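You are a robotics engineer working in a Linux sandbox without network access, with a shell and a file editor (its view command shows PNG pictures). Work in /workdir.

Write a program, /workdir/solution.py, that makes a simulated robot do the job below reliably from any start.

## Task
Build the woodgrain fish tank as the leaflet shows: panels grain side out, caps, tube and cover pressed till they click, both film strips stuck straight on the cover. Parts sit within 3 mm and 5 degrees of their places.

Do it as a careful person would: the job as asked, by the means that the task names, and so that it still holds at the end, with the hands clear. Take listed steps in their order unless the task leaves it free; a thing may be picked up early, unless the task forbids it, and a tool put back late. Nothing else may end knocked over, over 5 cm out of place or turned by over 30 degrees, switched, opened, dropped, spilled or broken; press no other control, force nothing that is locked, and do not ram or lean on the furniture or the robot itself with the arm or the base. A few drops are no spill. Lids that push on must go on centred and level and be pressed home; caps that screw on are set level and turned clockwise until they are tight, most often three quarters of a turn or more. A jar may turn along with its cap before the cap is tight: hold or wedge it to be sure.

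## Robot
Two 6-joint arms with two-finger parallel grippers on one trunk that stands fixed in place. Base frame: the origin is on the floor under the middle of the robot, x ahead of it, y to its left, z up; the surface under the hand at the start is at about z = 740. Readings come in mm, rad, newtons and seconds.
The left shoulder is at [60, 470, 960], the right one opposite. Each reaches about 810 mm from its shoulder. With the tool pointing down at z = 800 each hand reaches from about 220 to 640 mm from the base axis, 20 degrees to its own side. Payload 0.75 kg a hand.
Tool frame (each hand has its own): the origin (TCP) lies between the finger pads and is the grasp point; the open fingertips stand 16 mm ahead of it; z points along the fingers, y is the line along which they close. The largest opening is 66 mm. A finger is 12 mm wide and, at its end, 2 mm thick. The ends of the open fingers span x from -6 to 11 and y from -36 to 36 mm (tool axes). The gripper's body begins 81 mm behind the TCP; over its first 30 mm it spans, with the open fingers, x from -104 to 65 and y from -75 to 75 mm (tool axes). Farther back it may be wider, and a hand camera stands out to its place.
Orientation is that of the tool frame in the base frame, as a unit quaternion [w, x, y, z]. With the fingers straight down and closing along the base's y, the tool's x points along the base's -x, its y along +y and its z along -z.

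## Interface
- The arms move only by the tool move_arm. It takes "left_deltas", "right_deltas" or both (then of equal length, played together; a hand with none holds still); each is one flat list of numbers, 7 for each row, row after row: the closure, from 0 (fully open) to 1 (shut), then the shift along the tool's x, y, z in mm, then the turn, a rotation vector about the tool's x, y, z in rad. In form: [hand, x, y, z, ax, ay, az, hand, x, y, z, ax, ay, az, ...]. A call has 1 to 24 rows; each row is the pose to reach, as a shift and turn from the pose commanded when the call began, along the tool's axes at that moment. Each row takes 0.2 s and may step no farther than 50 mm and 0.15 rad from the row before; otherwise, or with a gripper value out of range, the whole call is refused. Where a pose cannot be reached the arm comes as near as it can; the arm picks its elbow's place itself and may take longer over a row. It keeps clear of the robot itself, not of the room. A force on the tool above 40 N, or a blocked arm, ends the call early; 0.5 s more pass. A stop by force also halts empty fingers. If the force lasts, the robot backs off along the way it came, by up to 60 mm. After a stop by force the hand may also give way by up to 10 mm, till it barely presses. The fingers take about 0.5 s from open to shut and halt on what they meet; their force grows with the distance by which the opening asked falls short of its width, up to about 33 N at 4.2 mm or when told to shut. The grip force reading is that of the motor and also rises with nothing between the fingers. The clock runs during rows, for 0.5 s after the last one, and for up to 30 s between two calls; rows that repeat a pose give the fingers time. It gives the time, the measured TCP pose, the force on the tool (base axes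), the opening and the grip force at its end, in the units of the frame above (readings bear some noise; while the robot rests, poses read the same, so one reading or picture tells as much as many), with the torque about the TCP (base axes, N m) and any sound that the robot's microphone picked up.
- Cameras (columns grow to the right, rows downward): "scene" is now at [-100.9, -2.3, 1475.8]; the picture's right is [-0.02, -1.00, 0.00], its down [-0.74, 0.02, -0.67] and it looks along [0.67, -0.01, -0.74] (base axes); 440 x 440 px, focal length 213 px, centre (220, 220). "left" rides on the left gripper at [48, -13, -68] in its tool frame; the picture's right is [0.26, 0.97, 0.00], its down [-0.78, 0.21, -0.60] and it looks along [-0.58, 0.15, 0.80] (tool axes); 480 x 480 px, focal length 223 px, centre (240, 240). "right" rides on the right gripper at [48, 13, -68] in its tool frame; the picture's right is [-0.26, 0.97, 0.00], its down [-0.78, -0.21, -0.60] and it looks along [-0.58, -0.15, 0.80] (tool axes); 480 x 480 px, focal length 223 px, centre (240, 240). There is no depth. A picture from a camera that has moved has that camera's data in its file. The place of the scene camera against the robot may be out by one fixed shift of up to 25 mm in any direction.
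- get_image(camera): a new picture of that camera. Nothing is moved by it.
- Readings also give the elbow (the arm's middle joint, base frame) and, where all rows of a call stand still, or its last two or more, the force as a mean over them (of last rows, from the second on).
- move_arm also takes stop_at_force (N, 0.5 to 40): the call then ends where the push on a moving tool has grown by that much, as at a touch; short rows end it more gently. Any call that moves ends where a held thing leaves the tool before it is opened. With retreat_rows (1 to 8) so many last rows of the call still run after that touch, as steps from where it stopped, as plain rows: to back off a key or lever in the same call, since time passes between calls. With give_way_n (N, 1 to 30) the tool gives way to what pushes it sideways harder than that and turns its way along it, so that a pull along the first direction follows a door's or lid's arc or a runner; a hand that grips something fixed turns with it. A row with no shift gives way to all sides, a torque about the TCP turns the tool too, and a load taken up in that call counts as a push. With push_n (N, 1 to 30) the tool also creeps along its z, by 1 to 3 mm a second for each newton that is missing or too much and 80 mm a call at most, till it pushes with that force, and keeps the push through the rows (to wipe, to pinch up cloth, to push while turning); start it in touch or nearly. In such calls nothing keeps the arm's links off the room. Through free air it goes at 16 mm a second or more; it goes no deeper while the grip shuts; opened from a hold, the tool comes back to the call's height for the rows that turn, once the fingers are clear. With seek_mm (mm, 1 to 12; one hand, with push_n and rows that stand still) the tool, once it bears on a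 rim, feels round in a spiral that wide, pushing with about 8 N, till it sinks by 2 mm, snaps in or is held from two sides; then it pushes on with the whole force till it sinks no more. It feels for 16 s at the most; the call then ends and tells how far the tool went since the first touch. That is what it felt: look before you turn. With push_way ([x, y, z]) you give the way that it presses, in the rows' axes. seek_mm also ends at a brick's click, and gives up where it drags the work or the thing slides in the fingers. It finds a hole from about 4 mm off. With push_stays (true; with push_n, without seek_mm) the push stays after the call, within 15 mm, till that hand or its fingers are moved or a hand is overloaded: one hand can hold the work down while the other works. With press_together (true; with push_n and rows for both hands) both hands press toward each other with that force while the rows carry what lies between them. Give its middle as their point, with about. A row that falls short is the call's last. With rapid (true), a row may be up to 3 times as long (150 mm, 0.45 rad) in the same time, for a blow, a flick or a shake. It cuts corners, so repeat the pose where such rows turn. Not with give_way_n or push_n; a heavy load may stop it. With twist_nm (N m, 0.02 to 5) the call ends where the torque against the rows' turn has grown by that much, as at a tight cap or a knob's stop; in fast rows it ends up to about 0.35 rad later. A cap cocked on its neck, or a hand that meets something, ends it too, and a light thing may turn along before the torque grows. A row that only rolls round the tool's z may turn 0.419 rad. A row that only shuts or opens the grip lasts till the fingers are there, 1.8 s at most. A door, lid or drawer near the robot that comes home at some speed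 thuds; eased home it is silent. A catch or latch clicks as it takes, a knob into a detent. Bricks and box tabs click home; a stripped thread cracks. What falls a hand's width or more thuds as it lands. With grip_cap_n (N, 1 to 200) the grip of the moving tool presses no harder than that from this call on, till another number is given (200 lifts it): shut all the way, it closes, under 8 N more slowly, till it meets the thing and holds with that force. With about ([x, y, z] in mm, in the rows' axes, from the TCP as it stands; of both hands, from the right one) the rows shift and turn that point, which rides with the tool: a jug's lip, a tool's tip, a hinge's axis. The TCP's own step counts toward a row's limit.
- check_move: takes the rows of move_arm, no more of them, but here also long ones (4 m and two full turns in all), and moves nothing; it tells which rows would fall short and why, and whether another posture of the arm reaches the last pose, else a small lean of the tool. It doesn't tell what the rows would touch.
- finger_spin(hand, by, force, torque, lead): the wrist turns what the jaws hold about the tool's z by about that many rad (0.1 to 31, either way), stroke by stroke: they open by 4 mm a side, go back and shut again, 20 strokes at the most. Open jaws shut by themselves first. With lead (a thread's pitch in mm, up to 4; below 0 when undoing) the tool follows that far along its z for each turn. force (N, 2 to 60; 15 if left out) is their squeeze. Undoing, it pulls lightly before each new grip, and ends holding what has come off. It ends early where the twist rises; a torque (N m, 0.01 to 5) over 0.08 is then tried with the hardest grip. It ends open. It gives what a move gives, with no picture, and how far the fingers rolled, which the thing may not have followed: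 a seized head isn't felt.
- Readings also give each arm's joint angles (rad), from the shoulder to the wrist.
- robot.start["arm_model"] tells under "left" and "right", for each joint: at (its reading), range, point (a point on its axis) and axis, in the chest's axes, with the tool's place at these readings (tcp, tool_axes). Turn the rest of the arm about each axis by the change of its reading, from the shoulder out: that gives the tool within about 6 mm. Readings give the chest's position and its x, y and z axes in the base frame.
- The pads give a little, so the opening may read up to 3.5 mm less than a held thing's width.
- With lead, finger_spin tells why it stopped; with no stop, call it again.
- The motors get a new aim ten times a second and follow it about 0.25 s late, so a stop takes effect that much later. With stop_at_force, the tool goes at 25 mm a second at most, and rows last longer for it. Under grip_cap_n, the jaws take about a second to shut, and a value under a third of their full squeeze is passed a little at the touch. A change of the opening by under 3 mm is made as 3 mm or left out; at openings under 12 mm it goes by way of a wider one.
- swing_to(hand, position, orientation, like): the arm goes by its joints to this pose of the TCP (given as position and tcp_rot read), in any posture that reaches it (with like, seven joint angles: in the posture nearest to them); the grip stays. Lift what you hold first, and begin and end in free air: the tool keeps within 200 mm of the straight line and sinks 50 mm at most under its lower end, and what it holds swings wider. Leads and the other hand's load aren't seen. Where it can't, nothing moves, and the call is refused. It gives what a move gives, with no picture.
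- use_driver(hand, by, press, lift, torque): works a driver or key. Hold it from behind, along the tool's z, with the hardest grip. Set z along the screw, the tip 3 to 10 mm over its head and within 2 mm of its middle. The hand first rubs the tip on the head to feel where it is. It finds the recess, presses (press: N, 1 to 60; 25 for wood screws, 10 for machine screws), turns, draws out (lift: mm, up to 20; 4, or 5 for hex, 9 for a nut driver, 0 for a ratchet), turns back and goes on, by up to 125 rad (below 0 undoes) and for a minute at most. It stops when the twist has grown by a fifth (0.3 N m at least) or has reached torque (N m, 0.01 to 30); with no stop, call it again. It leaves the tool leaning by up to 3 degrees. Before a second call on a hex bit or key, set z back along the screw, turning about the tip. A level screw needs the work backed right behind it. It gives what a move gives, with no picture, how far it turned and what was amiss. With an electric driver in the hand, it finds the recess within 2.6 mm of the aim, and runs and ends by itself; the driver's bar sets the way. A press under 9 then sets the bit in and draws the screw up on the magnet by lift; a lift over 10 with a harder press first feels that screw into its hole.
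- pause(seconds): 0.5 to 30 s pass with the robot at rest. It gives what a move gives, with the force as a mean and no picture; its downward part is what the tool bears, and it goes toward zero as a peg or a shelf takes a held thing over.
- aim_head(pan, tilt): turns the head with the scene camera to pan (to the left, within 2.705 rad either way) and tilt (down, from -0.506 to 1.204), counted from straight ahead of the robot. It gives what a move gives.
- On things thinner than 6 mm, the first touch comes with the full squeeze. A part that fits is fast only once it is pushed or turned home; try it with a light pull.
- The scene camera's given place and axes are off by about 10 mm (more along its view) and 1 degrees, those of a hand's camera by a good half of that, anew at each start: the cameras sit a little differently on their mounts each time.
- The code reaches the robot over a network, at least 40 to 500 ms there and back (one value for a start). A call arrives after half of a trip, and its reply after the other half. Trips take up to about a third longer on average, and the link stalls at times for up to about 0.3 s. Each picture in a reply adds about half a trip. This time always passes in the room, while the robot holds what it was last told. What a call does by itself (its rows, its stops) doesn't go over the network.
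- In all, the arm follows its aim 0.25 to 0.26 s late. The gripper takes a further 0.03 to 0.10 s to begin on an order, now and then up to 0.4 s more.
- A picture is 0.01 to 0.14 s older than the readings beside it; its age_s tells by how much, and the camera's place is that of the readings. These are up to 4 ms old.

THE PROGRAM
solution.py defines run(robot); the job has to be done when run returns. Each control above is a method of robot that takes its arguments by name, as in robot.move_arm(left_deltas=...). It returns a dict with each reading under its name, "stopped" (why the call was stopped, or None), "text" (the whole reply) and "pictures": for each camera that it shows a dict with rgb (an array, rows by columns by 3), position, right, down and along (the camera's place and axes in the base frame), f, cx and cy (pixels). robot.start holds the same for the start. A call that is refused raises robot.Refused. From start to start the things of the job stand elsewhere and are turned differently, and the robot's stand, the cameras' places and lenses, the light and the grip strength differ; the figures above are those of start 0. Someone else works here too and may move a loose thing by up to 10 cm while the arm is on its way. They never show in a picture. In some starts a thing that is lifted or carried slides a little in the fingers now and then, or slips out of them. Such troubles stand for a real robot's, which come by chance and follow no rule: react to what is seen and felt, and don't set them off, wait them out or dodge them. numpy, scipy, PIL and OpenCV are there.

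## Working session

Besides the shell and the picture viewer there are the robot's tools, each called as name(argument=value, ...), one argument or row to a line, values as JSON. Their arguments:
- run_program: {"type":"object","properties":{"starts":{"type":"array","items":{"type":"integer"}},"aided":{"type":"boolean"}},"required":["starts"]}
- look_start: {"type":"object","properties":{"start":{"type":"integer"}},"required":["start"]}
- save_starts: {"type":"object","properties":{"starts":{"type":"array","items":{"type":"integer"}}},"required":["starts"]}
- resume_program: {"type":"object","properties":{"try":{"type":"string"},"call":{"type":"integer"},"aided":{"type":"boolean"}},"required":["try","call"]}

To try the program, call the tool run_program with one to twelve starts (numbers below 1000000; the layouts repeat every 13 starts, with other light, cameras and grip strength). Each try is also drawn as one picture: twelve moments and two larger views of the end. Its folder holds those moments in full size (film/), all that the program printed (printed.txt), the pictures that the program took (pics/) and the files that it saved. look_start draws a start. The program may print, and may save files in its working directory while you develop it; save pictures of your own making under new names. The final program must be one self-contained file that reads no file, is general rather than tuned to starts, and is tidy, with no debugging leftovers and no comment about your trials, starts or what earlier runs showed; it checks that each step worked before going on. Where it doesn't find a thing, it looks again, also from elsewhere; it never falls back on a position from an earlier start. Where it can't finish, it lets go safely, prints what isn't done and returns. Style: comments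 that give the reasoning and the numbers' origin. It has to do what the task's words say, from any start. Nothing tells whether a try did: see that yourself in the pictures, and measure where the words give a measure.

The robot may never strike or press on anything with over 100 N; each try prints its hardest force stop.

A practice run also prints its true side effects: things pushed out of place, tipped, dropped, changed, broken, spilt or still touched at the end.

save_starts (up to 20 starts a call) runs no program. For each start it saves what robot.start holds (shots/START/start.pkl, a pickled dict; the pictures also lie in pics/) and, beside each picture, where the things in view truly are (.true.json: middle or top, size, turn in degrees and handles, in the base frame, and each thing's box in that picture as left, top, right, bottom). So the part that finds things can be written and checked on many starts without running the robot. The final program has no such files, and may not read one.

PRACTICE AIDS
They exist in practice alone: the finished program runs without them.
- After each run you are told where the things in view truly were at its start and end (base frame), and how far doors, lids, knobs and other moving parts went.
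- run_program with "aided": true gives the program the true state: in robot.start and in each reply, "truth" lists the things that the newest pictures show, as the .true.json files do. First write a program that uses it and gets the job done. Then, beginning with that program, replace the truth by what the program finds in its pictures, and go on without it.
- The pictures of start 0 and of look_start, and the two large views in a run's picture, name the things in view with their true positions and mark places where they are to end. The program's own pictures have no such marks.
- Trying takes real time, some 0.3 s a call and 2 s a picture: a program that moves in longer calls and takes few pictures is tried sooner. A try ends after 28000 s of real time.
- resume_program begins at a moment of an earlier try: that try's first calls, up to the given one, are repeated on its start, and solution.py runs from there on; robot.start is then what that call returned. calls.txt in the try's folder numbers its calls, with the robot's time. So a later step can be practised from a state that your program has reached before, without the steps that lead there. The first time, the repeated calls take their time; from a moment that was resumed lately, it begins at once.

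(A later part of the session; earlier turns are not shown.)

```bash
cd /workdir; grep -c injected runs/049*/dbg.txt | tr '\n' ' '; ls runs/049_start198 | grep -v ck; grep -E "TROUBLE|>>|=====" runs/049_start198/dbg.txt | grep -v "no room for a hand\|heard: snap" | tail -14 | cut -c1-200; tail -32 runs/049_start198/dbg.txt | cut -c1-220; tail -5 runs/049_start198/calls.txt; cat runs/049_start198/printed.txt
```

```text
runs/049_start191/dbg.txt:2 runs/049_start195/dbg.txt:0 runs/049_start196/dbg.txt:0 runs/049_start197/dbg.txt:0 runs/049_start198/dbg.txt:0 runs/049_start199/dbg.txt:0 runs/049_start201/dbg.txt:0 runs/049_start202/dbg.txt:0 runs/049_start203/dbg.txt:2 calls.txt
dbg.txt
film
film.png
pics
printed.txt
solution.py
[221] ===== 7 advance cap clock None
[261] ===== 8 advance cap clock None
[302] ===== 9 advance cap clock None
[330] ===== 10 prepare  clock None
[330] ===== 11 advance tank clock None
[358] ===== 12 advance hood clock None
[361] TROUBLE the hood has been moved
[406] ===== 13 advance tube clock None
[435] ===== 14 advance cover clock None
[471] ===== 15 lay_film  clock None
[515] ===== 16 press_film  clock 1240.8
[546] ===== 17 lay_film  clock None
[586] ===== 18 press_film  clock 1414.1
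[601]   >> stopped in row 1: the simulation cannot go on; the commanded pose is now the measured one | heard: pop
[556] move (22, -0.5, -20) [  0.   -0.6 -11.5   0.5   0.2   0.4] [-0.1  0.3 -0.7] [-1.3  1.  -0.7] [(559, -13, 912, 0), (415, 0, 772, 0)] 
[557] move (22, 0, -2) [-0.6 -0.7  4.3  0.1  0.2 -0.7] [ 1.5 -0.8 -1.2] [ 0.7  0.3 -2.6] [(559, -13, 912, 0), (415, 0, 778, 0)] 2s
[558] move (14, 0, -1) [-0.  -0.3  5.2 -0.4 -0.1 -0.4] [ 0.1 -0.7 -0.2] [-0.4  0.7 -0.2] [(559, -13, 912, 0), (415, 0, 780, 0)] 
[559] move (6, 1.7, -1.5) [-0.7 -0.8  1.1 -0.5 -0.   0.6] [-0.2 -1.  -0.2] [ 0.   1.  -0.2] [(559, -13, 912, 0), (415, 0, 779, 0)] 
[561] move (0, -4, 12) [ 0.3 -1.2 11.5  0.9  0.1  0.3] [ 0.2 -0.6 -0.1] [ 1.9  0.1 -1.9] [(559, -13, 912, 0), (416, 0, 786, 0)] 3s
[562] move (0, -9, 24) [ 0.8 -1.4 23.8  0.7 -0.2  0.4] [-0.4 -2.  -0.8] [ 2.1 -0.4 -1.3] [(559, -13, 912, 0), (416, -1, 792, 0)] 3s
[563] move (0, -12, 40) [-0.  -0.2 40.1  0.5 -0.2  0.3] [ 0.8 -0.8 -0.7] [-0.4 -0.1  0.1] [(559, -13, 912, 0), (416, 1, 803, 2)] 3s
[564] move (0, -6, 55) [ 0.5 -0.7 54.9  1.1 -0.2  0.2] [ 1.7 -1.2 -1.2] [ 0.2  0.4 -0.2] [(559, -13, 912, 0), (416, 0, 822, 2)] 3s
[565] move (0, -1, 55) [ 0.4  0.  54.2  0.1 -0.1  0.1] [-0.8 -1.1 -1.2] [ 2.1  1.1 -1.9] [(559, -13, 912, 0), (416, 1, 829, 1)] 
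[566] move (0, np.float64(1.1445319118191868), 55) [-0.6 -1.4 54.9  0.7 -0.1  0.3] [ 0.3 -1.8 -0.6] [ 0.5  1.2 -1.5] [(559, -13, 912, 0), (415, 0, 833, 1)] 
[567] move (0, np.float64(1.760133075964626), 55) [-1.5  0.1 54.9 -0.4  0.2  0.2] [-1.4 -1.   0. ] [ 0.8  2.6 -1.1] [(559, -13, 912, 0), (415, 2, 833, 1)] 2s
[568] move (0, np.float64(1.8041340343195014), 55) [-0.7 -0.7 55.6 -0.1  0.1  0.1] [ 0.  -2.4 -1. ] [0.7 1.2 0. ] [(559, -13, 912, 0), (416, 0, 834, 0)] 2s
[569] move (0, np.float64(1.795494607843601), 55) [ 0.2 -1.7 57.  -0.1 -0.1  0.1] [ 1.4 -2.1 -0.6] [ 0.5  1.  -1.5] [(559, -13, 912, 0), (417, 0, 835, 1)] 2s
[570] move (0, -6, 55) [-0.  -0.8 54.7 -0.7 -0.   0.1] [ 1.6 -2.  -2. ] [ 0.4 -0.4  0.7] [(559, -13, 912, 0), (416, 0, 821, 0)] 2s
[572] move (0, -2, 28) [-0.9  0.  26.5 -0.2  0.2 -0.2] [-5.7  2.2 -1. ] [-1.3 -0.5 -0.3] [(559, -13, 912, 0), (558, -11, 940, 1)] 9s
[575] move (0, -2, 28) [ 0.3  0.5 27.2 -0.8  0.   0.1] [ 1.8 -0.9  1. ] [ 0.5  1.6 -1.6] [(559, -13, 912, 0), (511, -7, 921, 45)] 19s
[576] move (0, np.float64(0.23063574599289516), 14) [-0.7  0.5 13.7 -0.7  0.1  0.3] [ 2.6 -0.9 -1.4] [-1.4 -0.4  0.2] [(559, -13, 912, 0), (517, -8, 914, 45)] 2s
[577] move (0, np.float64(1.839543556849126), 10) [-1.9  0.2 10.6  0.3  0.3  0.3] [-1.  -0.8 -0.1] [ 0.4  1.1 -0.5] [(559, -13, 912, 0), (518, -8, 913, 45)] 2s
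[578]   look l 0.83/194 finger* 0.62/8 plinth 0.58/33
[579]   look r 0.87/134 finger* 0.12/8
[579] see_strip 0.8585858585858586 [-0.9 -0.9 12.  -0.1  1.9 -1. ] 3s
[580] move (0, np.float64(0.9449986307042417), 7) [-2.7 -0.3  7.7  0.4  0.5  0.1] [-0.6 -2.3 -1.1] [-1.   1.3  0.4] [(559, -13, 912, 0), (519, -10, 909, 44)] 3s
[581] move (0, np.float64(1.030718921124733), 4.5) [-1.3  0.3  5.3  0.7  0.2  0.2] [ 0.3 -1.4 -0.3] [ 0.8  2.  -0.8] [(559, -13, 912, 0), (523, -9, 908, 45)] 2s
[582] move (0, np.float64(0.9086606090237339), 2.5) [-1.3 -0.2  3.5 -0.2  0.2  0.2] [ 0.5 -0.9 -1.3] [-0.2  1.1 -0.5] [(559, -13, 912, 0), (524, -10, 907, 45)] 2s
[583] move (0, np.float64(1.0717540749524188), -1) [ 0.8  0.6  0.8 -0.3  0.1  0.1] [ 1.4 -1.3  1. ] [-0.8  1.6  0. ] [(561, -13, 912, 0), (527, -9, 906, 45)] 4s
[584]   look l 0.80/229 finger* 0.67/9 finger* 0.33/9 plinth 0.61/31 film strip 0.00/11
[585]   look r 0.88/152 finger* 0.33/9 cap 0.25/8
[585] see_strip 0.905982905982906 [ 0.3  0.   0.5 -0.1  0.2 -0.3] 5s
[586] checkpoint
[586] ===== 18 press_film  clock 1414.1
[588] dab film strip left
[601]   >> stopped in row 1: the simulation cannot go on; the commanded pose is now the measured one | heard: pop
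597 1442.9 s move_arm
598 1444.7 s move_arm
599 1446.6 s move_arm
600 1448.3 s move_arm
601 1449.7 s move_arm
```

View /workdir/runs/049_start198/film.png

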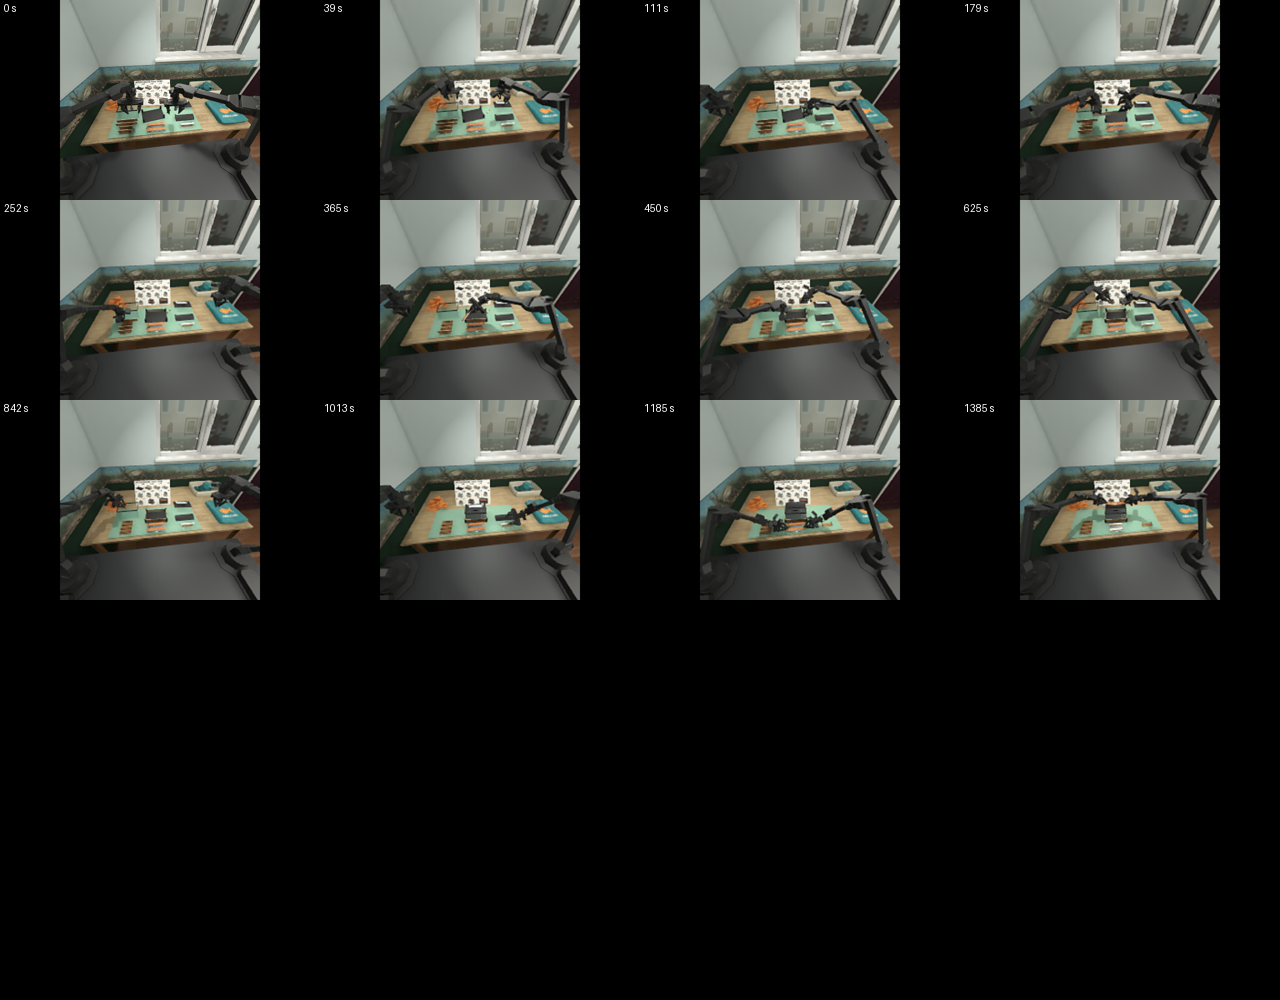

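```bash
cd /workdir && ls && ls bak && wc -l src/*.py && cat dev/mk.sh && free -m
```

```text
bak
dev
exp
pics
runs
shots
solution.py
src
start0
t.py
t2.py
tr.py
v
10.tgz
12.tgz
13.tgz
14.tgz
15.tgz
16.tgz
17.tgz
18.tgz
19.tgz
20.tgz
21.tgz
22.tgz
final_039.py
   150 src/10_geom.py
    72 src/20_shapes.py
   139 src/25_parts.py
   384 src/30_vision.py
   228 src/40_arm.py
   198 src/45_bench.py
   244 src/50_find.py
   249 src/55_plan.py
   186 src/60_skills.py
   175 src/65_handle.py
   330 src/70_build.py
   274 src/75_film.py
    43 src/80_job.py
  2672 total
#!/bin/bash
# mk.sh [experiment file]: development build; mk.sh final: the finished program
cd /workdir
if [ "$1" = final ]; then cat src/*.py > solution.py; else cat src/*.py dev/log.py "$@" > solution.py; echo 'run=spied(run)' >> solution.py; fi
python3 -c "compile(open('solution.py').read(),'solution.py','exec')" && wc -l solution.py
               total        used        free      shared  buff/cache   available
Mem:            3984         394        3277          13         581        3590
Swap:              0           0           0
```

```bash
cd /workdir && cat src/75_film.py
```

```text
# ----------------------------------------------------------------------------
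# The film strips. They are limp, so each hand pinches one overhanging end by
# its faces and the two carry a strip between them.
# ----------------------------------------------------------------------------

BEND = 34.0  # degrees: the flattest that a hand can point with its palm clear of the board
BITE = 9.0  # how much of an end the pads take

# The strips' places on the cover: the middles of its flat top and of its slope.
FILM_PLACES = {"top": shift(11, 0, 30.5), "slope": shift(-17, 0, 19) @ turn(1, -np.pi / 4) @ shift(z=0.5)}

# Stages of a hand: its opening, and how far its lower finger is outward and upward of where it holds the end.
ABOVE, BESIDE, UNDER = (22, 22, 30), (22, 22, -17), (22, -0.5, -20)
# Fingers shut on the flat strip would drive it lengthwise, so the lower one first raises the end to their
# slant. So would a hand that moved while the other was still open; the last 6 mm are shut with the TCP at rest.
SHUTTING, SHUT = ((22, 0, -2), (14, 0, -1), (6, 1.7, -1.5)), (0, 0, 1)
# The hands come together as they rise, so that the strip peels off from both ends instead of being stretched.
PEELING = ((0, -4, 12), (0, -9, 24), (0, -12, 40), (0, -6, 55))
# Carried, it sags by 12 mm. Much higher over the cover, the left wrist would come to its limit.
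CARRYING, AWAY = (0, -2, 28), (6, 25, 17)


def end_pose(side, slant, way_round, opening, out, up):
    """The tool's pose against the strip. It may come at a slant, and with its camera on either side."""
    end = turn(2, np.pi * (side == "right")) @ shift(0, FOLD + out, up) @ turn(0, BEND * DEG)
    return (end @ shift(0, TAB - BITE / 2, opening / 2) @ turn(2, slant * DEG) @ turn(0, np.pi / 2)
            @ turn(2, way_round * DEG) @ shift(*BITE / 2 * EZ - TIP_CORNERS.mean(0)))


class Ends:
    """Both hands at the ends of one strip."""

    def __init__(self, rig, strip, place):
        self.rig, cover, room = rig, strip.world.cover, Room(standing(strip.world, strip))
        over = cover.pose @ FILM_PLACES["top"]
        self.route = [strip.pose, shift(z=over[2, 3] - strip.pose[2, 3]) @ strip.pose, over]
        stages = [(strip.pose, stage) for stage in (ABOVE, BESIDE, UNDER, SHUTTING[0])]
        stages += [(frame, CARRYING) for frame in self.route]
        stages += [(cover.pose @ place, stage) for stage in (CARRYING, (AWAY[0], 0, 0), AWAY)]

        def cost(arm, way):
            angles = [arm.solve(frame @ end_pose(arm.side, *way, *stage)) for frame, stage in stages]
            strain = arm.strain(np.array(angles)).max()
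            # Between the plinth, the board and the rack, the hands may have to do with less room than elsewhere.
            for room.care in (1, 0.6, 0.25) if np.isfinite(strain) else ():
                if all(room.admits_arm(arm, q, stage[0]) for q, (_, stage) in zip(angles, stages)):
                    return strain / 2 + abs(way[0]) / 20 + way[1] / 360 + 5 * (1 - room.care) ** 2
            return np.inf

        self.offset = np.eye(4)  # how far from the planned spots the fingers shut
        self.strip, self.holding, self.laid, self.trim = strip, set(), False, np.zeros(6)
        best = {arm: min((cost(arm, way), way) for way in itertools.product(range(-30, 31, 10), (0, 180))) for arm in rig.arms}
        self.effort, self.ways = max(best.values())[0], {arm: way for arm, (_, way) in best.items()}
        require(np.isfinite(self.effort), "no room for a hand at the film strip's end")

    def pose(self, arm, stage):
        return end_pose(arm.side, *self.ways[arm], *stage)

    def move(self, frames, stages, speed, free=True):
        """Takes the hands, in step, through these stages at these poses of the strip."""
        paths = {}
        for arm in self.rig.arms:
            arm.opening = stages[-1][0]
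            paths[arm] = arm.line(*(frame @ self.pose(arm, stage) for frame in frames for stage in stages), steps=8)
            require(np.isfinite(arm.strain(np.array(paths[arm]))).all(), "out of reach")
        require(self.rig.follow(paths, speed, free), "stopped on the way")

    def settle(self, frame, stage):
        """Moves to a stage in free air, and again while the readings show a hand to be over 2 mm off."""
        for _ in range(3):
            self.move([frame], [stage], 40)
            if all(np.linalg.norm(apply(arm.tool.pose, TIP) - apply(frame @ self.pose(arm, stage), TIP)) < 2 for arm in self.rig.arms):
                break

    def halves(self):
        """Where the strip would be by each hand, if that holds it as planned."""
        return [arm.tool.pose @ inv(self.pose(arm, (0, 0, 0))) for arm in self.rig.arms]

    def between(self):
        """The pose of the strip when it is taut between the hands."""
        halves = self.halves()
        left, right = apply(halves[0], FOLD * EY), apply(halves[1], -FOLD * EY)
        along = unit(left - right)
        across = unit(np.cross(along, sum(halves)[:3, 2]))
        pose = shift(*(left + right) / 2)
        pose[:3, :3] = np.column_stack([across, along, np.cross(across, along)])
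        return pose

    def lower(self, frame, heights):
        """Brings the strip down taut, as slack would stick as a hump. Each hand aims 1.8 mm farther out
        than it is, for a pull of about 2 N. That also bends the arms aside, which each step trims out."""
        for height in heights:
            left, right = self.halves()
            out = (left - right)[:3, 3] @ frame[:3, 1] / 2 + 1.8
            require(out < 4.5, "the film strip has slipped out")  # held at both ends, it stops the hands sooner
            self.move([frame @ twist(self.trim)], [(0, out, height)], 20, free=False)
            if height > 0:
                self.trim -= 0.6 * untwist(inv(frame @ shift(z=height)) @ self.between())


def touches(strip, half, arm, room):
    """Poses in which the shut fingertips touch the strip's left (1) or right (-1) half, every 22 mm."""
    spots = apply(strip.pose, np.outer(np.arange(0.5, 4) * TAB * half, EY) + 0.5 * EZ)

    def poses_with(attitude):
        corners = apply(attitude, np.vstack([TIP_CORNERS + side * EY for side in (-2, 2)]))
        depths = -corners @ strip.pose[:3, 2]
        return np.array([shift(*spot - corners[depths > depths.max() - 1].mean(0)) @ attitude for spot in spots])

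    def strain(poses):
        return arm.strain(arm.solve(shift(z=25) @ poses)).max()

    # Straight down, the hands don't reach so high; they lean toward their shoulders.
    axis = unit(np.cross(EZ, shoulder(arm.side) - spots[0]))
    attitudes = [twist([0, 0, 0, *lean * DEG * axis]) @ pose for lean in (25, 40, 50) for pose in turned(turn(1, np.pi), 0, 360, 45)]
    for poses in sorted(map(poses_with, attitudes), key=strain):
        if all(room.admits_arm(arm, q, 0) for z in (25, 3) for q in arm.solve(shift(z=z) @ poses)):
            return poses
    raise Trouble("no way to press the film strip down")


class Finisher(Builder):
    ends = None  # the hands' hold on the strip in work

    def efforts_ahead(self):
        yield from super().efforts_ahead()
        yield from (Ends(self.rig, strip, place).effort for strip, place in zip(self.bench.strips, FILM_PLACES.values()))

    def peel(self, strip, ends):
        arms = self.rig.arms
        self.rig.grip({arm: ABOVE[0] for arm in arms})
        for arm in arms:
            self.travel(arm, arm.solve(strip.pose @ ends.pose(arm, ABOVE)))
        for stage in (BESIDE, UNDER):
            for arm in arms:
                self.look(arm.camera)
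            require(strip.found, "the film strip has been moved")
            ends.settle(strip.pose, stage)
        strip.found, ends.holding = False, set(arms)
        for stage in SHUTTING[:-1]:
            ends.move([strip.pose], [stage], 25)
        ends.settle(strip.pose, SHUTTING[-1])
        self.rig.grip({arm: 0.0 for arm in arms})
        ends.offset = flattened(inv(strip.pose) @ ends.between())
        for stage in PEELING:
            ends.move([strip.pose], [stage], 25, free=False)
        for other in self.bench.strips:
            other.doubt([0 if other.seated else 3] * 2 + [0] * 4)
        # A tug tells whether both hands have it, while it can still be put back.
        ends.move([strip.pose], [(0, -1, 55)], 25, free=False)
        ends.lower(strip.pose, [55] * 4)
        ends.move([strip.pose], PEELING[-1:], 25, free=False)
        ends.trim[:] = 0

    def see_strip(self, strip, pose, bend, sigmas):
        """Fits the strip from about that pose in both hands' cameras. Gives the share of its edges that they show."""
        cover = self.bench.cover
        strip.pieces, strip.found, strip.seated = strip_shape(bend), True, True
        strip.put(cover, inv(cover.pose) @ pose, sigmas)
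        return tally(self.look(arm.camera).supports[strip] for arm in self.rig.arms)[0]

    def lay(self, strip, ends, place):
        """Till it is pressed, a strip comes off again; so one that lies askew is laid anew."""
        bench, rig, aim = self.bench, self.rig, place @ ends.offset
        cover, steepness, stack = bench.cover, place[2, 0], (bench.plinth, bench.tank, bench.hood)
        for part in stack:
            part.unsettle(1)  # each press on the cover may have shifted them within their play
        ends.move(ends.route[1:], [CARRYING], 90)
        for last in (False, False, False, True):
            ends.move([cover.pose @ aim], [CARRYING], 50)
            ends.lower(cover.pose @ aim, (14, 10))
            self.see_strip(strip, ends.between(), BEND, [3, 0, 2, 0.5, 3, 1.5])
            # It keeps about a quarter of its sag to the side, and on the slope its lower edge lands first.
            sag = np.clip((inv(place) @ strip.local)[0, 3], -4, 4)
            ends.lower(cover.pose @ aim @ shift(1.1 * steepness - 0.25 * sag), (7, 4.5, 2.5, -1))
            # Only against the black cover does it show well: the table has its colour.
            share = self.see_strip(strip, cover.pose @ place, BEND, [3, 0, 0.3, 0.1, 0.3, 1.5])
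            miss = flattened(inv(place) @ strip.local)
            if last or (share > 0.4 and abs(miss[0, 3]) < min(1.9, 3.2 - FOLD * abs(yaw_of(miss)))):
                break
            ends.move([cover.pose @ aim], PEELING[:2], 20, free=False)
            strip.found = False
            for part in stack:
                part.unsettle(2)  # the glue drags them along
            for arm in rig.arms:
                self.look(arm.camera)
            if share > 0.4:
                aim = aim @ twist(-untwist(miss) / 2)  # about half of a miss is chance
        rig.command({arm: [arm.pushing(arm.tool.pose, np.zeros(3))] * 2 for arm in rig.arms})
        strip.pieces, ends.laid = strip_shape(0), True

    def release(self, ends, arm):
        """Opens a little and draws the lower finger out from under the strip's end."""
        self.rig.grip({arm: AWAY[0]})
        away = arm.tool.pose @ inv(ends.pose(arm, (0, 0, 0))) @ ends.pose(arm, AWAY)
        self.rig.follow({arm: arm.line(away)}, 20, free=False)
        ends.holding.remove(arm)

    def take_back(self, ends):
        """Carries the strip back to where it lay. How it lies there, a search has to tell."""
        strip, board, home = ends.strip, self.bench.board, ends.route[0]
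        strip.pieces, strip.found, strip.seated = strip_shape(DROOP), False, False
        strip.put(board, inv(board.pose) @ home, np.zeros(6))
        reached = np.argmin([np.linalg.norm((frame @ shift(z=CARRYING[2]) - ends.between())[:3, 3]) for frame in ends.route])
        with contextlib.suppress(Trouble):
            ends.move(ends.route[reached::-1], [CARRYING], 60, free=False)
            ends.move([home], [*PEELING[1::-1], SHUT], 25, free=False)

    def recover(self):
        """Hands that are left pinching a strip first let go of it, or they would tear it away."""
        ends, hood = self.ends, self.bench.hood
        if ends:
            if ends.holding and not ends.laid:
                self.take_back(ends)
            for arm in list(ends.holding):
                self.release(ends, arm)
            # The hood only rests on the tank, so a jolt may have taken it off. Black on black, it shows half its edges.
            views = [self.look(arm.camera) for arm in self.rig.arms]
            share, count = tally(view.supports[part] for view in views for part in hood.group)
            hood.seated &= share > 0.3 or count < 40
        super().recover()

    def require_hood(self):
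        require(self.bench.hood.found and self.bench.hood.seated, "the hood isn't on the tank")

    def dab(self, strip, half, arm):
        """Presses one half of the strip down with the shut fingertips, from the middle outward.

        On the slope the push leans only half as far as the face does, so that the tank doesn't tip."""
        way, poses = -unit(strip.pose[:3, 2] + EZ), touches(strip, half, arm, self.room(arm))
        self.rig.grip({arm: 0.0})
        self.travel(arm, arm.solve(shift(z=25) @ poses[0]))
        for last, pose in zip([poses[0], *poses], poses):
            self.rig.follow({arm: arm.line(shift(*-7 * way) @ last, shift(*-7 * way) @ pose, pose)}, 35, free=False)
            self.rig.command({arm: [arm.pushing(pose, force * way) for force in (3, 6, 6, 6)]})
        self.withdraw(arm, [-25 * way])

    def lay_film(self, place):
        """Takes the next step toward a strip laid at that place on the cover. Tells whether it is."""
        bench = self.bench
        self.take_stock(bench.plinth, *bench.strips)
        for arm in self.rig.arms:
            self.make_way_for(arm)
        strip = next((strip for strip in bench.strips if strip.found and not strip.seated), None)
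        require(strip, "the film strip isn't in sight")
        self.require_hood()
        try:
            self.ends = Ends(self.rig, strip, place)
        except Trouble:
            self.shift_plinth(self.best_station(lambda: [Ends(self.rig, strip, place).effort]))
            return False
        self.peel(strip, self.ends)
        self.lay(strip, self.ends, place)
        return True

    def press_film(self, place):
        """The glue clings to a finger that is drawn out, and would drag the strip along. So one hand
        holds on while the other lets go and presses its half down."""
        ends, strip, arms = self.ends, self.ends.strip, self.rig.arms
        if not ends.holding:
            self.take_stock(self.bench.plinth)
        self.require_hood()
        for arm, half in zip(arms, SIDE.values()):
            if arm in ends.holding:
                self.release(ends, arm)
            if not ends.holding:  # with both hands free, the nearer one presses
                arm = self.nearer_arm(apply(strip.pose, 2 * TAB * half * EY))
                self.make_way_for(arm)
            self.dab(strip, half, arm)
        self.rig.grip({arm: OPEN for arm in arms})
        self.bench.plinth.unsettle(1)
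        share = self.see_strip(strip, self.bench.cover.pose @ place, 0, [2, 2, 0.2, 0.1, 0.3, 1])
        require(share > 0.4, "the film strip doesn't lie flat")
        return True
```

```bash
cd /workdir && cat src/40_arm.py src/80_job.py && cat exp/full.py
```

```text
# ----------------------------------------------------------------------------
# Moving the arms. Paths are lists of true joint angles; the errors of the
# readings and the joints' friction are added on the way to the command.
# ----------------------------------------------------------------------------

class Trouble(Exception):
    """A step went wrong in a way that a new look and a new plan may mend."""


def require(condition, complaint):
    if not condition:
        raise Trouble(complaint)


class Friction:
    """A joint stops short of its command by a bias (its load) plus half its dead band,
    signed by the way it came. A filter per joint learns both as the arm moves."""

    # Command less reading, in rad, for a stretched arm; the shoulder's shrinks with its load.
    TYPICAL = np.array([[0, 2.5], [-25, 21], [-5, 4], [0, 2], [-2.5, 2], [0, 2]]) * 1e-3
    SCATTER = 0.0025

    def __init__(self):
        self.state = self.TYPICAL.copy()
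        self.drift = np.array([np.diag([0.002, 0.08 * half]) ** 2 for half in self.TYPICAL[:, 1]])
        self.cov = 9 * self.drift

    @staticmethod
    def load(q):
        lever = UPPER_ARM[2] * np.sin(q[1]) + UPPER_ARM[0] * np.cos(q[1]) + FOREARM * np.sin(q[1] + q[2])
        return np.array([1, 0.25 + lever / 700, 1, 1, 1, 1])

    def lag(self, q, way=0):
        return (self.state[:, 0] + way * self.state[:, 1]) * self.load(q)

    def learn(self, q, lag, way, travel):
        self.cov += self.drift * min(travel + 0.03, 1.0)
        for j in np.flatnonzero(way):
            h = np.array([1, way[j]]) * self.load(q)[j]
            gain = self.cov[j] @ h / (h @ self.cov[j] @ h + self.SCATTER ** 2)
            self.state[j] += gain * (lag[j] - h @ self.state[j])
            self.cov[j] -= np.outer(gain, h @ self.cov[j])


OPEN, ROW_TIME = 66.0, 0.2
# The joints' ranges less a margin, cut short where the elbow or the wrist would come straight.
LIMITS = np.array([[-1.0, 2.0], [-1.0, 1.2], [0.45, 2.7], [-2.9, 2.9], [0.25, 2.12], [-2.97, 2.97]])
STIFFNESS = np.array([100, 350, 350, 60, 115, 30])  # N m / rad: read torque against command less reading
PARK = np.array([-0.35, -0.3, 1.9, 0, 1.54, 0])  # high up at the side, out of the scene camera's way


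@functools.lru_cache(None)
def hand_points(side, opening):
    """Points all over a hand, and the room that each needs: none at the fingertips, 6 mm at the palm."""
    # Behind its pad a finger looks set back, but it bumps into things as if it were flat.
    fingers = [skin(finger_shape(sign)[:2], 4) * [1, depth, 1] + [0, sign * opening / 2, 0] for sign in (1, -1) for depth in (0, 1)]
    roots = [skin(finger_shape(sign)[2:], 10) + [0, sign * opening / 2, 0] for sign in (1, -1)]
    points = np.vstack([*fingers, *roots, skin(palm_shape(side), 13)])
    points = points[np.unique(points // 2, axis=0, return_index=True)[1]]
    return points, np.minimum(0.08 * (14 - points[:, 2]), 6)


class Arm:
    def __init__(self, world, side):
        self.side, self.tool, self.friction = side, Tool(world, side), Friction()
        # The mount as the task gives it: 15 degrees round the tool, leaning in by 36.7 degrees.
        mount = turn(2, -15 * DEG * SIDE[side]) @ shift(49.2, 0, -68) @ turn(1, -36.7 * DEG) @ turn(2, 90 * DEG)
        self.camera = Node(world, side, self.tool, mount)
        self.camera.doubt([4, 4, 5, 0.5, 0.5, 0.5])
        self.fingers = [Fixture(world, "finger", self.tool, pieces=finger_shape(sign)) for sign in (1, -1)]
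        self.limbs = [*self.fingers, Fixture(world, "palm", self.tool, pieces=palm_shape(side)),
                      Fixture(world, "forearm", self.tool, pieces=forearm_shape())]
        self.aim, self.opening, self.width, self.force = None, OPEN, OPEN, np.zeros(3)
        self.held = self.grasp = None
        self.adrift = True  # the commanded pose, from which rows count, isn't known exactly

    def limb_frames(self, angles, opening):
        forearm = shift(z=-HAND) @ turn(2, SIDE[self.side] * angles[5]) @ turn(1, -angles[4])
        return [shift(y=opening / 2), shift(y=-opening / 2), np.eye(4), forearm]

    def stand(self, joints, width):
        self.tool.moved_to(joints)
        self.width = width
        for limb, frame in zip(self.limbs, self.limb_frames(joints, width)):
            limb.local = frame

    def read(self, reply):
        self.stand(read_joints(self.side, reply), reply[self.side + "_width"])
        self.force = np.array(reply[self.side + "_force"])

    def feels(self, grasp):
        """Whether the shut fingers stand at the grasp's width; the pads give by up to 3.5 mm."""
        return max(grasp.width - 4.5, 0.3) < self.width < grasp.width + 2.5

    def pieces(self, angles, opening):
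        pose = self.pose_at(angles)
        return [(piece, pose @ frame) for limb, frame in zip(self.limbs, self.limb_frames(angles, opening))
                for piece in limb.pieces]

    def cloud(self, angles, opening):
        """The hand and forearm as points with margins, in the tool's frame."""
        points, margins = hand_points(self.side, round(opening))
        bone = apply(self.limb_frames(angles, opening)[3], np.outer(np.linspace(0, -FOREARM, 8), EZ))
        return np.vstack([points, bone]), np.r_[margins, np.full(len(bone), 50)]

    def strain(self, angles):
        """Grows as a joint nears its limit, and is infinite beyond."""
        readings = angles - self.tool.local[:6]
        room = np.minimum(readings - LIMITS[:, 0], LIMITS[:, 1] - readings)
        return np.where((room > 0).all(-1), 2 * np.exp(-room / 0.12).sum(-1), np.inf)

    def eased(self, angles):
        return np.clip(angles, *(LIMITS + [0.05, -0.05]).T + self.tool.local[:6])

    def solve(self, pose):
        return inverse(self.side, inv(self.tool.origin) @ pose)

    def pose_at(self, angles):
        return self.tool.origin @ forward(self.side, angles)

    def line(self, *goals, steps=0):
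        """The path of straight moves through these poses, each in so many steps or as many as it needs."""
        poses = []
        for start, goal in zip((self.tool.pose, *goals), goals):
            way = untwist(inv(start) @ goal)
            count = steps or int(max(np.linalg.norm(way[:3]) / 8, np.linalg.norm(way[3:]) / 0.08)) + 1
            poses += [start @ twist(way * (i + 1) / count) for i in range(count)]
        return list(self.solve(np.array(poses)))

    def reading_for(self, angles):
        return angles - self.tool.basis(angles - self.tool.local[:6]) @ self.tool.local

    def pushing(self, pose, force):
        """The command that bends the joints' springs so far that the hand, held at the pose, exerts the force."""
        q = self.reading_for(self.solve(pose))
        torques = force @ jacobian(self.side, q, apply(forward(self.side, q), TIP))[:3] / 1000
        return q + self.friction.lag(q, np.clip(torques / 0.2, -1, 1)) + torques / STIFFNESS

    def rows(self, commands):
        origin = inv(forward(self.side, self.aim))
        return [float(value) for q in commands
                for value in (1 - self.opening / OPEN, *untwist(origin @ forward(self.side, q)))]


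def strides(side, path):
    """The length of each step of a path. A radian of the hand's turn, or of any joint's,
    counts as 340 mm, as the limits for a row (50 mm, 0.15 rad) have it."""
    poses = [forward(side, q) for q in path]
    steps = np.array([untwist(inv(a) @ b) for a, b in zip(poses, poses[1:])])
    turns = np.maximum(np.linalg.norm(steps[:, 3:], axis=1), np.abs(np.diff(path, axis=0)).max(1))
    return np.maximum(np.linalg.norm(steps[:, :3], axis=1), 340 * turns) + 1e-6


def resample(path, places, ticks):
    return np.stack([np.interp(ticks, places, column) for column in path.T], 1)


class Rig:
    """The robot's two arms."""

    def __init__(self, robot, world):
        self.robot, self.clicks = robot, 0
        self.arms = self.left, self.right = [Arm(world, side) for side in SIDE]
        self.take(robot.start)

    def other(self, arm):
        return self.right if arm is self.left else self.left

    def take(self, reply):
        for arm in self.arms:
            arm.read(reply)
        self.clicks += bool(re.search("heard:.*(snap|click)", reply["text"]))
        return reply

    def swing(self, arm, angles):
        """The one move to an absolute pose; after it the commanded pose is known."""
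        pose = forward(arm.side, angles)
        self.take(self.robot.swing_to(hand=arm.side, position=pose[:3, 3].tolist(),
                                      orientation=np.roll(Rotation.from_matrix(pose[:3, :3]).as_quat(), 1).tolist(),
                                      like=np.insert(angles, 2, 0).tolist()))
        arm.aim, arm.adrift = angles, False

    def command(self, tracks, **options):
        """Plays equally long lists of commanded joint angles, with rows put in where a step
        is too long for one. Tells whether they ran to their end."""
        tracks = {arm: np.array([arm.aim, *track]) for arm, track in tracks.items()}
        splits = np.max([strides(arm.side, track) for arm, track in tracks.items()], 0) // 47 + 1
        ticks = np.concatenate([i + np.arange(1, n + 1) / n for i, n in enumerate(splits)])
        for first in range(0, len(ticks), 24):
            batch = {arm: resample(track, np.arange(len(track)), ticks[first:first + 24]) for arm, track in tracks.items()}
            rows = {arm.side + "_deltas": arm.rows(track) for arm, track in batch.items()}
            reply = self.take(self.robot.move_arm(**rows, **options))
            cut_short = reply["stopped"] or "out of reach" in reply["text"]
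            for arm, track in batch.items():
                arm.aim, arm.adrift = (arm.tool.joints, True) if cut_short else (track[-1], arm.adrift)
            if cut_short:
                return False
        return True

    def follow(self, paths, speed=210.0, free=True, **options):
        """Moves arms along their paths, point by point together (mm/s). `free` says that they touch nothing.

        The last command is held for two rows while the joints catch up, and then put in the
        middle of the dead band, where they stay put instead of creeping on."""
        paths = {arm: np.array([arm.tool.angles, *path]) for arm, path in paths.items()}
        places = np.r_[0, np.cumsum(np.max([strides(arm.side, path) for arm, path in paths.items()], 0))]
        count = int(places[-1] / (ROW_TIME * speed)) + 1
        tracks, wanted = {}, {}
        for arm, path in paths.items():
            angles = resample(path, places, np.linspace(0, places[-1], count + 1))
            wanted[arm] = np.array([arm.reading_for(q) for q in angles])
            ways = np.clip(np.diff(wanted[arm], axis=0) * count / 0.001, -1, 1)
            track = [q + arm.friction.lag(q, way) for q, way in zip(wanted[arm][1:], ways)]
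            tracks[arm] = track + [track[-1]] * 2 + [wanted[arm][-1] + arm.friction.lag(wanted[arm][-1])]
        done = self.command(tracks, **options)
        if done and free:
            for arm, q in wanted.items():
                way = np.sign(q[-1] - q[-2]) * (np.abs(q[-1] - q[-2]) * count > Friction.SCATTER)
                arm.friction.learn(q[-1], tracks[arm][-2] - arm.tool.joints, way, np.abs(q[-1] - q[0]).max())
        return done

    def grip(self, openings, **options):
        if any(arm.opening != opening for arm, opening in openings.items()):
            for arm, opening in openings.items():
                arm.opening = opening
            self.command({arm: [arm.aim] * 4 for arm in openings}, **options)


# ----------------------------------------------------------------------------
# The job
# ----------------------------------------------------------------------------

class Worker(Finisher):
    def prepare(self):
        """Puts the plinth where the hands can do all that is left. If there is no such place, each step finds its own."""
        self.take_stock(*self.bench.parts)
        require(self.bench.plinth.found, "the plinth isn't in sight")
        station = self.best_station(self.efforts_ahead)
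        if station is not None:
            self.shift_plinth(station)
        return True

    def retire(self, arm):
        """Sets down what the hand still holds, and takes it out of the way."""
        if arm.held:
            self.put_aside(arm)
        self.stand_aside(arm)
        return True


def run(robot):
    worker = Worker(robot)
    todo = [("finding the kit", worker.get_bearings), ("the plinth", worker.prepare)]
    for name, parts, seat in steps(worker.bench):
        if worker.bench.tank in parts:  # once that is in, only the round caps are left to drag the plinth by
            todo.append(("making room for the film", worker.prepare))
        todo.append((name, worker.advance, parts, seat))
    todo += [(f"{doing} the film strip on the {name}", step, place) for name, place in FILM_PLACES.items()
             for doing, step in (("laying", worker.lay_film), ("pressing", worker.press_film))]
    try:
        while todo:
            worker.persist(*todo[0][1:])
            del todo[0]
        print("The fish tank is built.")
    except Trouble as trouble:
        print(f"Gave up: {trouble}. Not done: {', '.join(name for name, *_ in todo)}.")
    for arm in worker.rig.arms:
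        try:
            worker.persist(worker.retire, arm)
        except Trouble as trouble:
            print(f"The {arm.side} hand isn't put away: {trouble}.")
# the whole job, with a checkpoint before each step; after a resume it skips the steps done
_W,_persist=Worker,Worker.persist
def persist(s,step,*a):
    s.count=getattr(s,'count',-1)+1
    if not s.more.get('count',0)<=s.count<=globals().get('LAST',99): return
    if s.count: checkpoint(s,count=s.count)
    dbg('=====',s.count,step.__name__,a[0][0].name if a and isinstance(a[0],list) else '',f'clock {LOG[-1]["rep"].get("clock") if LOG else 0}')
    _persist(s,step,*a)
Worker.persist=persist
def Worker(robot): return builder(robot,_W)
```

```bash
cd /workdir && ls runs | tail -30; ls runs/049_start198; tail -30 runs/049_start198/calls.txt | cut -c1-260; tail -20 runs/049_start198/printed.txt | cut -c1-240
```

```text
046_start174
046_start179
046_start180
046_start181
046_start182
046_start183
046_start184
046_start185
046_start186
046_start187
046_start188
046_start189
047_start122
047_start174
047_start187
047_start190
047_start191
047_start192
047_start193
047_start194
048_start191
049_start191
049_start195
049_start196
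049_start197
049_start198
049_start199
049_start201
049_start202
049_start203
calls.txt
ck107.pkl
ck148.pkl
ck177.pkl
ck221.pkl
ck261.pkl
ck29.pkl
ck302.pkl
ck330.pkl
ck358.pkl
ck406.pkl
ck43.pkl
ck435.pkl
ck471.pkl
ck515.pkl
ck546.pkl
ck586.pkl
ck81.pkl
dbg.txt
film
film.png
pics
printed.txt
solution.py
572 1379.6 s move_arm
573 1385.4 s move_arm
574 1391.1 s move_arm
575 1396.9 s move_arm
576 1399.2 s move_arm
577 1401.2 s move_arm
578 1401.6 s get_image
579 1402.5 s get_image
580 1405.0 s move_arm
581 1406.9 s move_arm
582 1408.8 s move_arm
583 1410.9 s move_arm
584 1411.3 s get_image
585 1412.2 s get_image
586 1414.1 s move_arm
587 1416.0 s move_arm
588 1419.3 s move_arm
589 1421.3 s move_arm
590 1426.2 s move_arm
591 1428.6 s move_arm
592 1430.3 s move_arm
593 1433.6 s move_arm
594 1435.3 s move_arm
595 1438.3 s move_arm
596 1440.0 s move_arm
597 1442.9 s move_arm
598 1444.7 s move_arm
599 1446.6 s move_arm
600 1448.3 s move_arm
601 1449.7 s move_arm
```

```bash
cd /workdir && mkdir -p /tmp/b15 && tar xzf bak/15.tgz -C /tmp/b15 && ls /tmp/b15 && diff /tmp/b15/src/75_film.py src/75_film.py; diff /tmp/b15/src/40_arm.py src/40_arm.py
```

```text
src
101,103c101,103
< def touches(strip, arm, room):
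<     """Poses in which the shut fingertips touch the arm's half of the strip, every 22 mm."""
<     spots = apply(strip.pose, np.outer(np.arange(0.5, 4) * TAB * SIDE[arm.side], EY) + 0.5 * EZ)
---
> def touches(strip, half, arm, room):
>     """Poses in which the shut fingertips touch the strip's left (1) or right (-1) half, every 22 mm."""
>     spots = apply(strip.pose, np.outer(np.arange(0.5, 4) * TAB * half, EY) + 0.5 * EZ)
115c115
<     attitudes = [twist([0, 0, 0, *lean * DEG * axis]) @ pose for lean in (25, 40) for pose in turned(turn(1, np.pi), 0, 360, 45)]
---
>     attitudes = [twist([0, 0, 0, *lean * DEG * axis]) @ pose for lean in (25, 40, 50) for pose in turned(turn(1, np.pi), 0, 360, 45)]
165c165,167
<         cover, steepness = bench.cover, place[2, 0]
---
>         cover, steepness, stack = bench.cover, place[2, 0], (bench.plinth, bench.tank, bench.hood)
>         for part in stack:
>             part.unsettle(1)  # each press on the cover may have shifted them within their play
171c173
<             # Held at a slant, it keeps about half of its sag to the side.
---
>             # It keeps about a quarter of its sag to the side, and on the slope its lower edge lands first.
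173c175
<             ends.lower(cover.pose @ aim @ shift(steepness * (0.4 - 0.75 * sag)), (7, 4.5, 2.5, -1))
---
>             ends.lower(cover.pose @ aim @ shift(1.1 * steepness - 0.25 * sag), (7, 4.5, 2.5, -1))
177c179
<             if last or (share > 0.4 and abs(miss[0, 3]) < min(2.2, 3.5 - FOLD * abs(yaw_of(miss)))):
---
>             if last or (share > 0.4 and abs(miss[0, 3]) < min(1.9, 3.2 - FOLD * abs(yaw_of(miss)))):
181c183
<             for part in (bench.plinth, bench.tank, bench.hood):
---
>             for part in stack:
187d188
<         require(share > 0.3, "the film strip has slipped out")
210,212c211,213
<         ends = self.ends
<         if ends and ends.holding:
<             if not ends.laid:
---
>         ends, hood = self.ends, self.bench.hood
>         if ends:
>             if ends.holding and not ends.laid:
215a217,220
>             # The hood only rests on the tank, so a jolt may have taken it off. Black on black, it shows half its edges.
>             views = [self.look(arm.camera) for arm in self.rig.arms]
>             share, count = tally(view.supports[part] for view in views for part in hood.group)
>             hood.seated &= share > 0.3 or count < 40
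218,219c223,227
<     def dab(self, strip, arm):
<         """Presses the arm's half of the strip down with the shut fingertips, from the middle outward.
---
>     def require_hood(self):
>         require(self.bench.hood.found and self.bench.hood.seated, "the hood isn't on the tank")
> 
>     def dab(self, strip, half, arm):
>         """Presses one half of the strip down with the shut fingertips, from the middle outward.
222c230
<         way, poses = -unit(strip.pose[:3, 2] + EZ), touches(strip, arm, self.room(arm))
---
>         way, poses = -unit(strip.pose[:3, 2] + EZ), touches(strip, half, arm, self.room(arm))
237c245,246
<         require(strip and bench.cover.found, "a part isn't in sight")
---
>         require(strip, "the film strip isn't in sight")
>         self.require_hood()
251c260,263
<         for arm in arms:
---
>         if not ends.holding:
>             self.take_stock(self.bench.plinth)
>         self.require_hood()
>         for arm, half in zip(arms, SIDE.values()):
254c266,267
<             if not ends.holding:
---
>             if not ends.holding:  # with both hands free, the nearer one presses
>                 arm = self.nearer_arm(apply(strip.pose, 2 * TAB * half * EY))
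256c269
<             self.dab(strip, arm)
---
>             self.dab(strip, half, arm)
```

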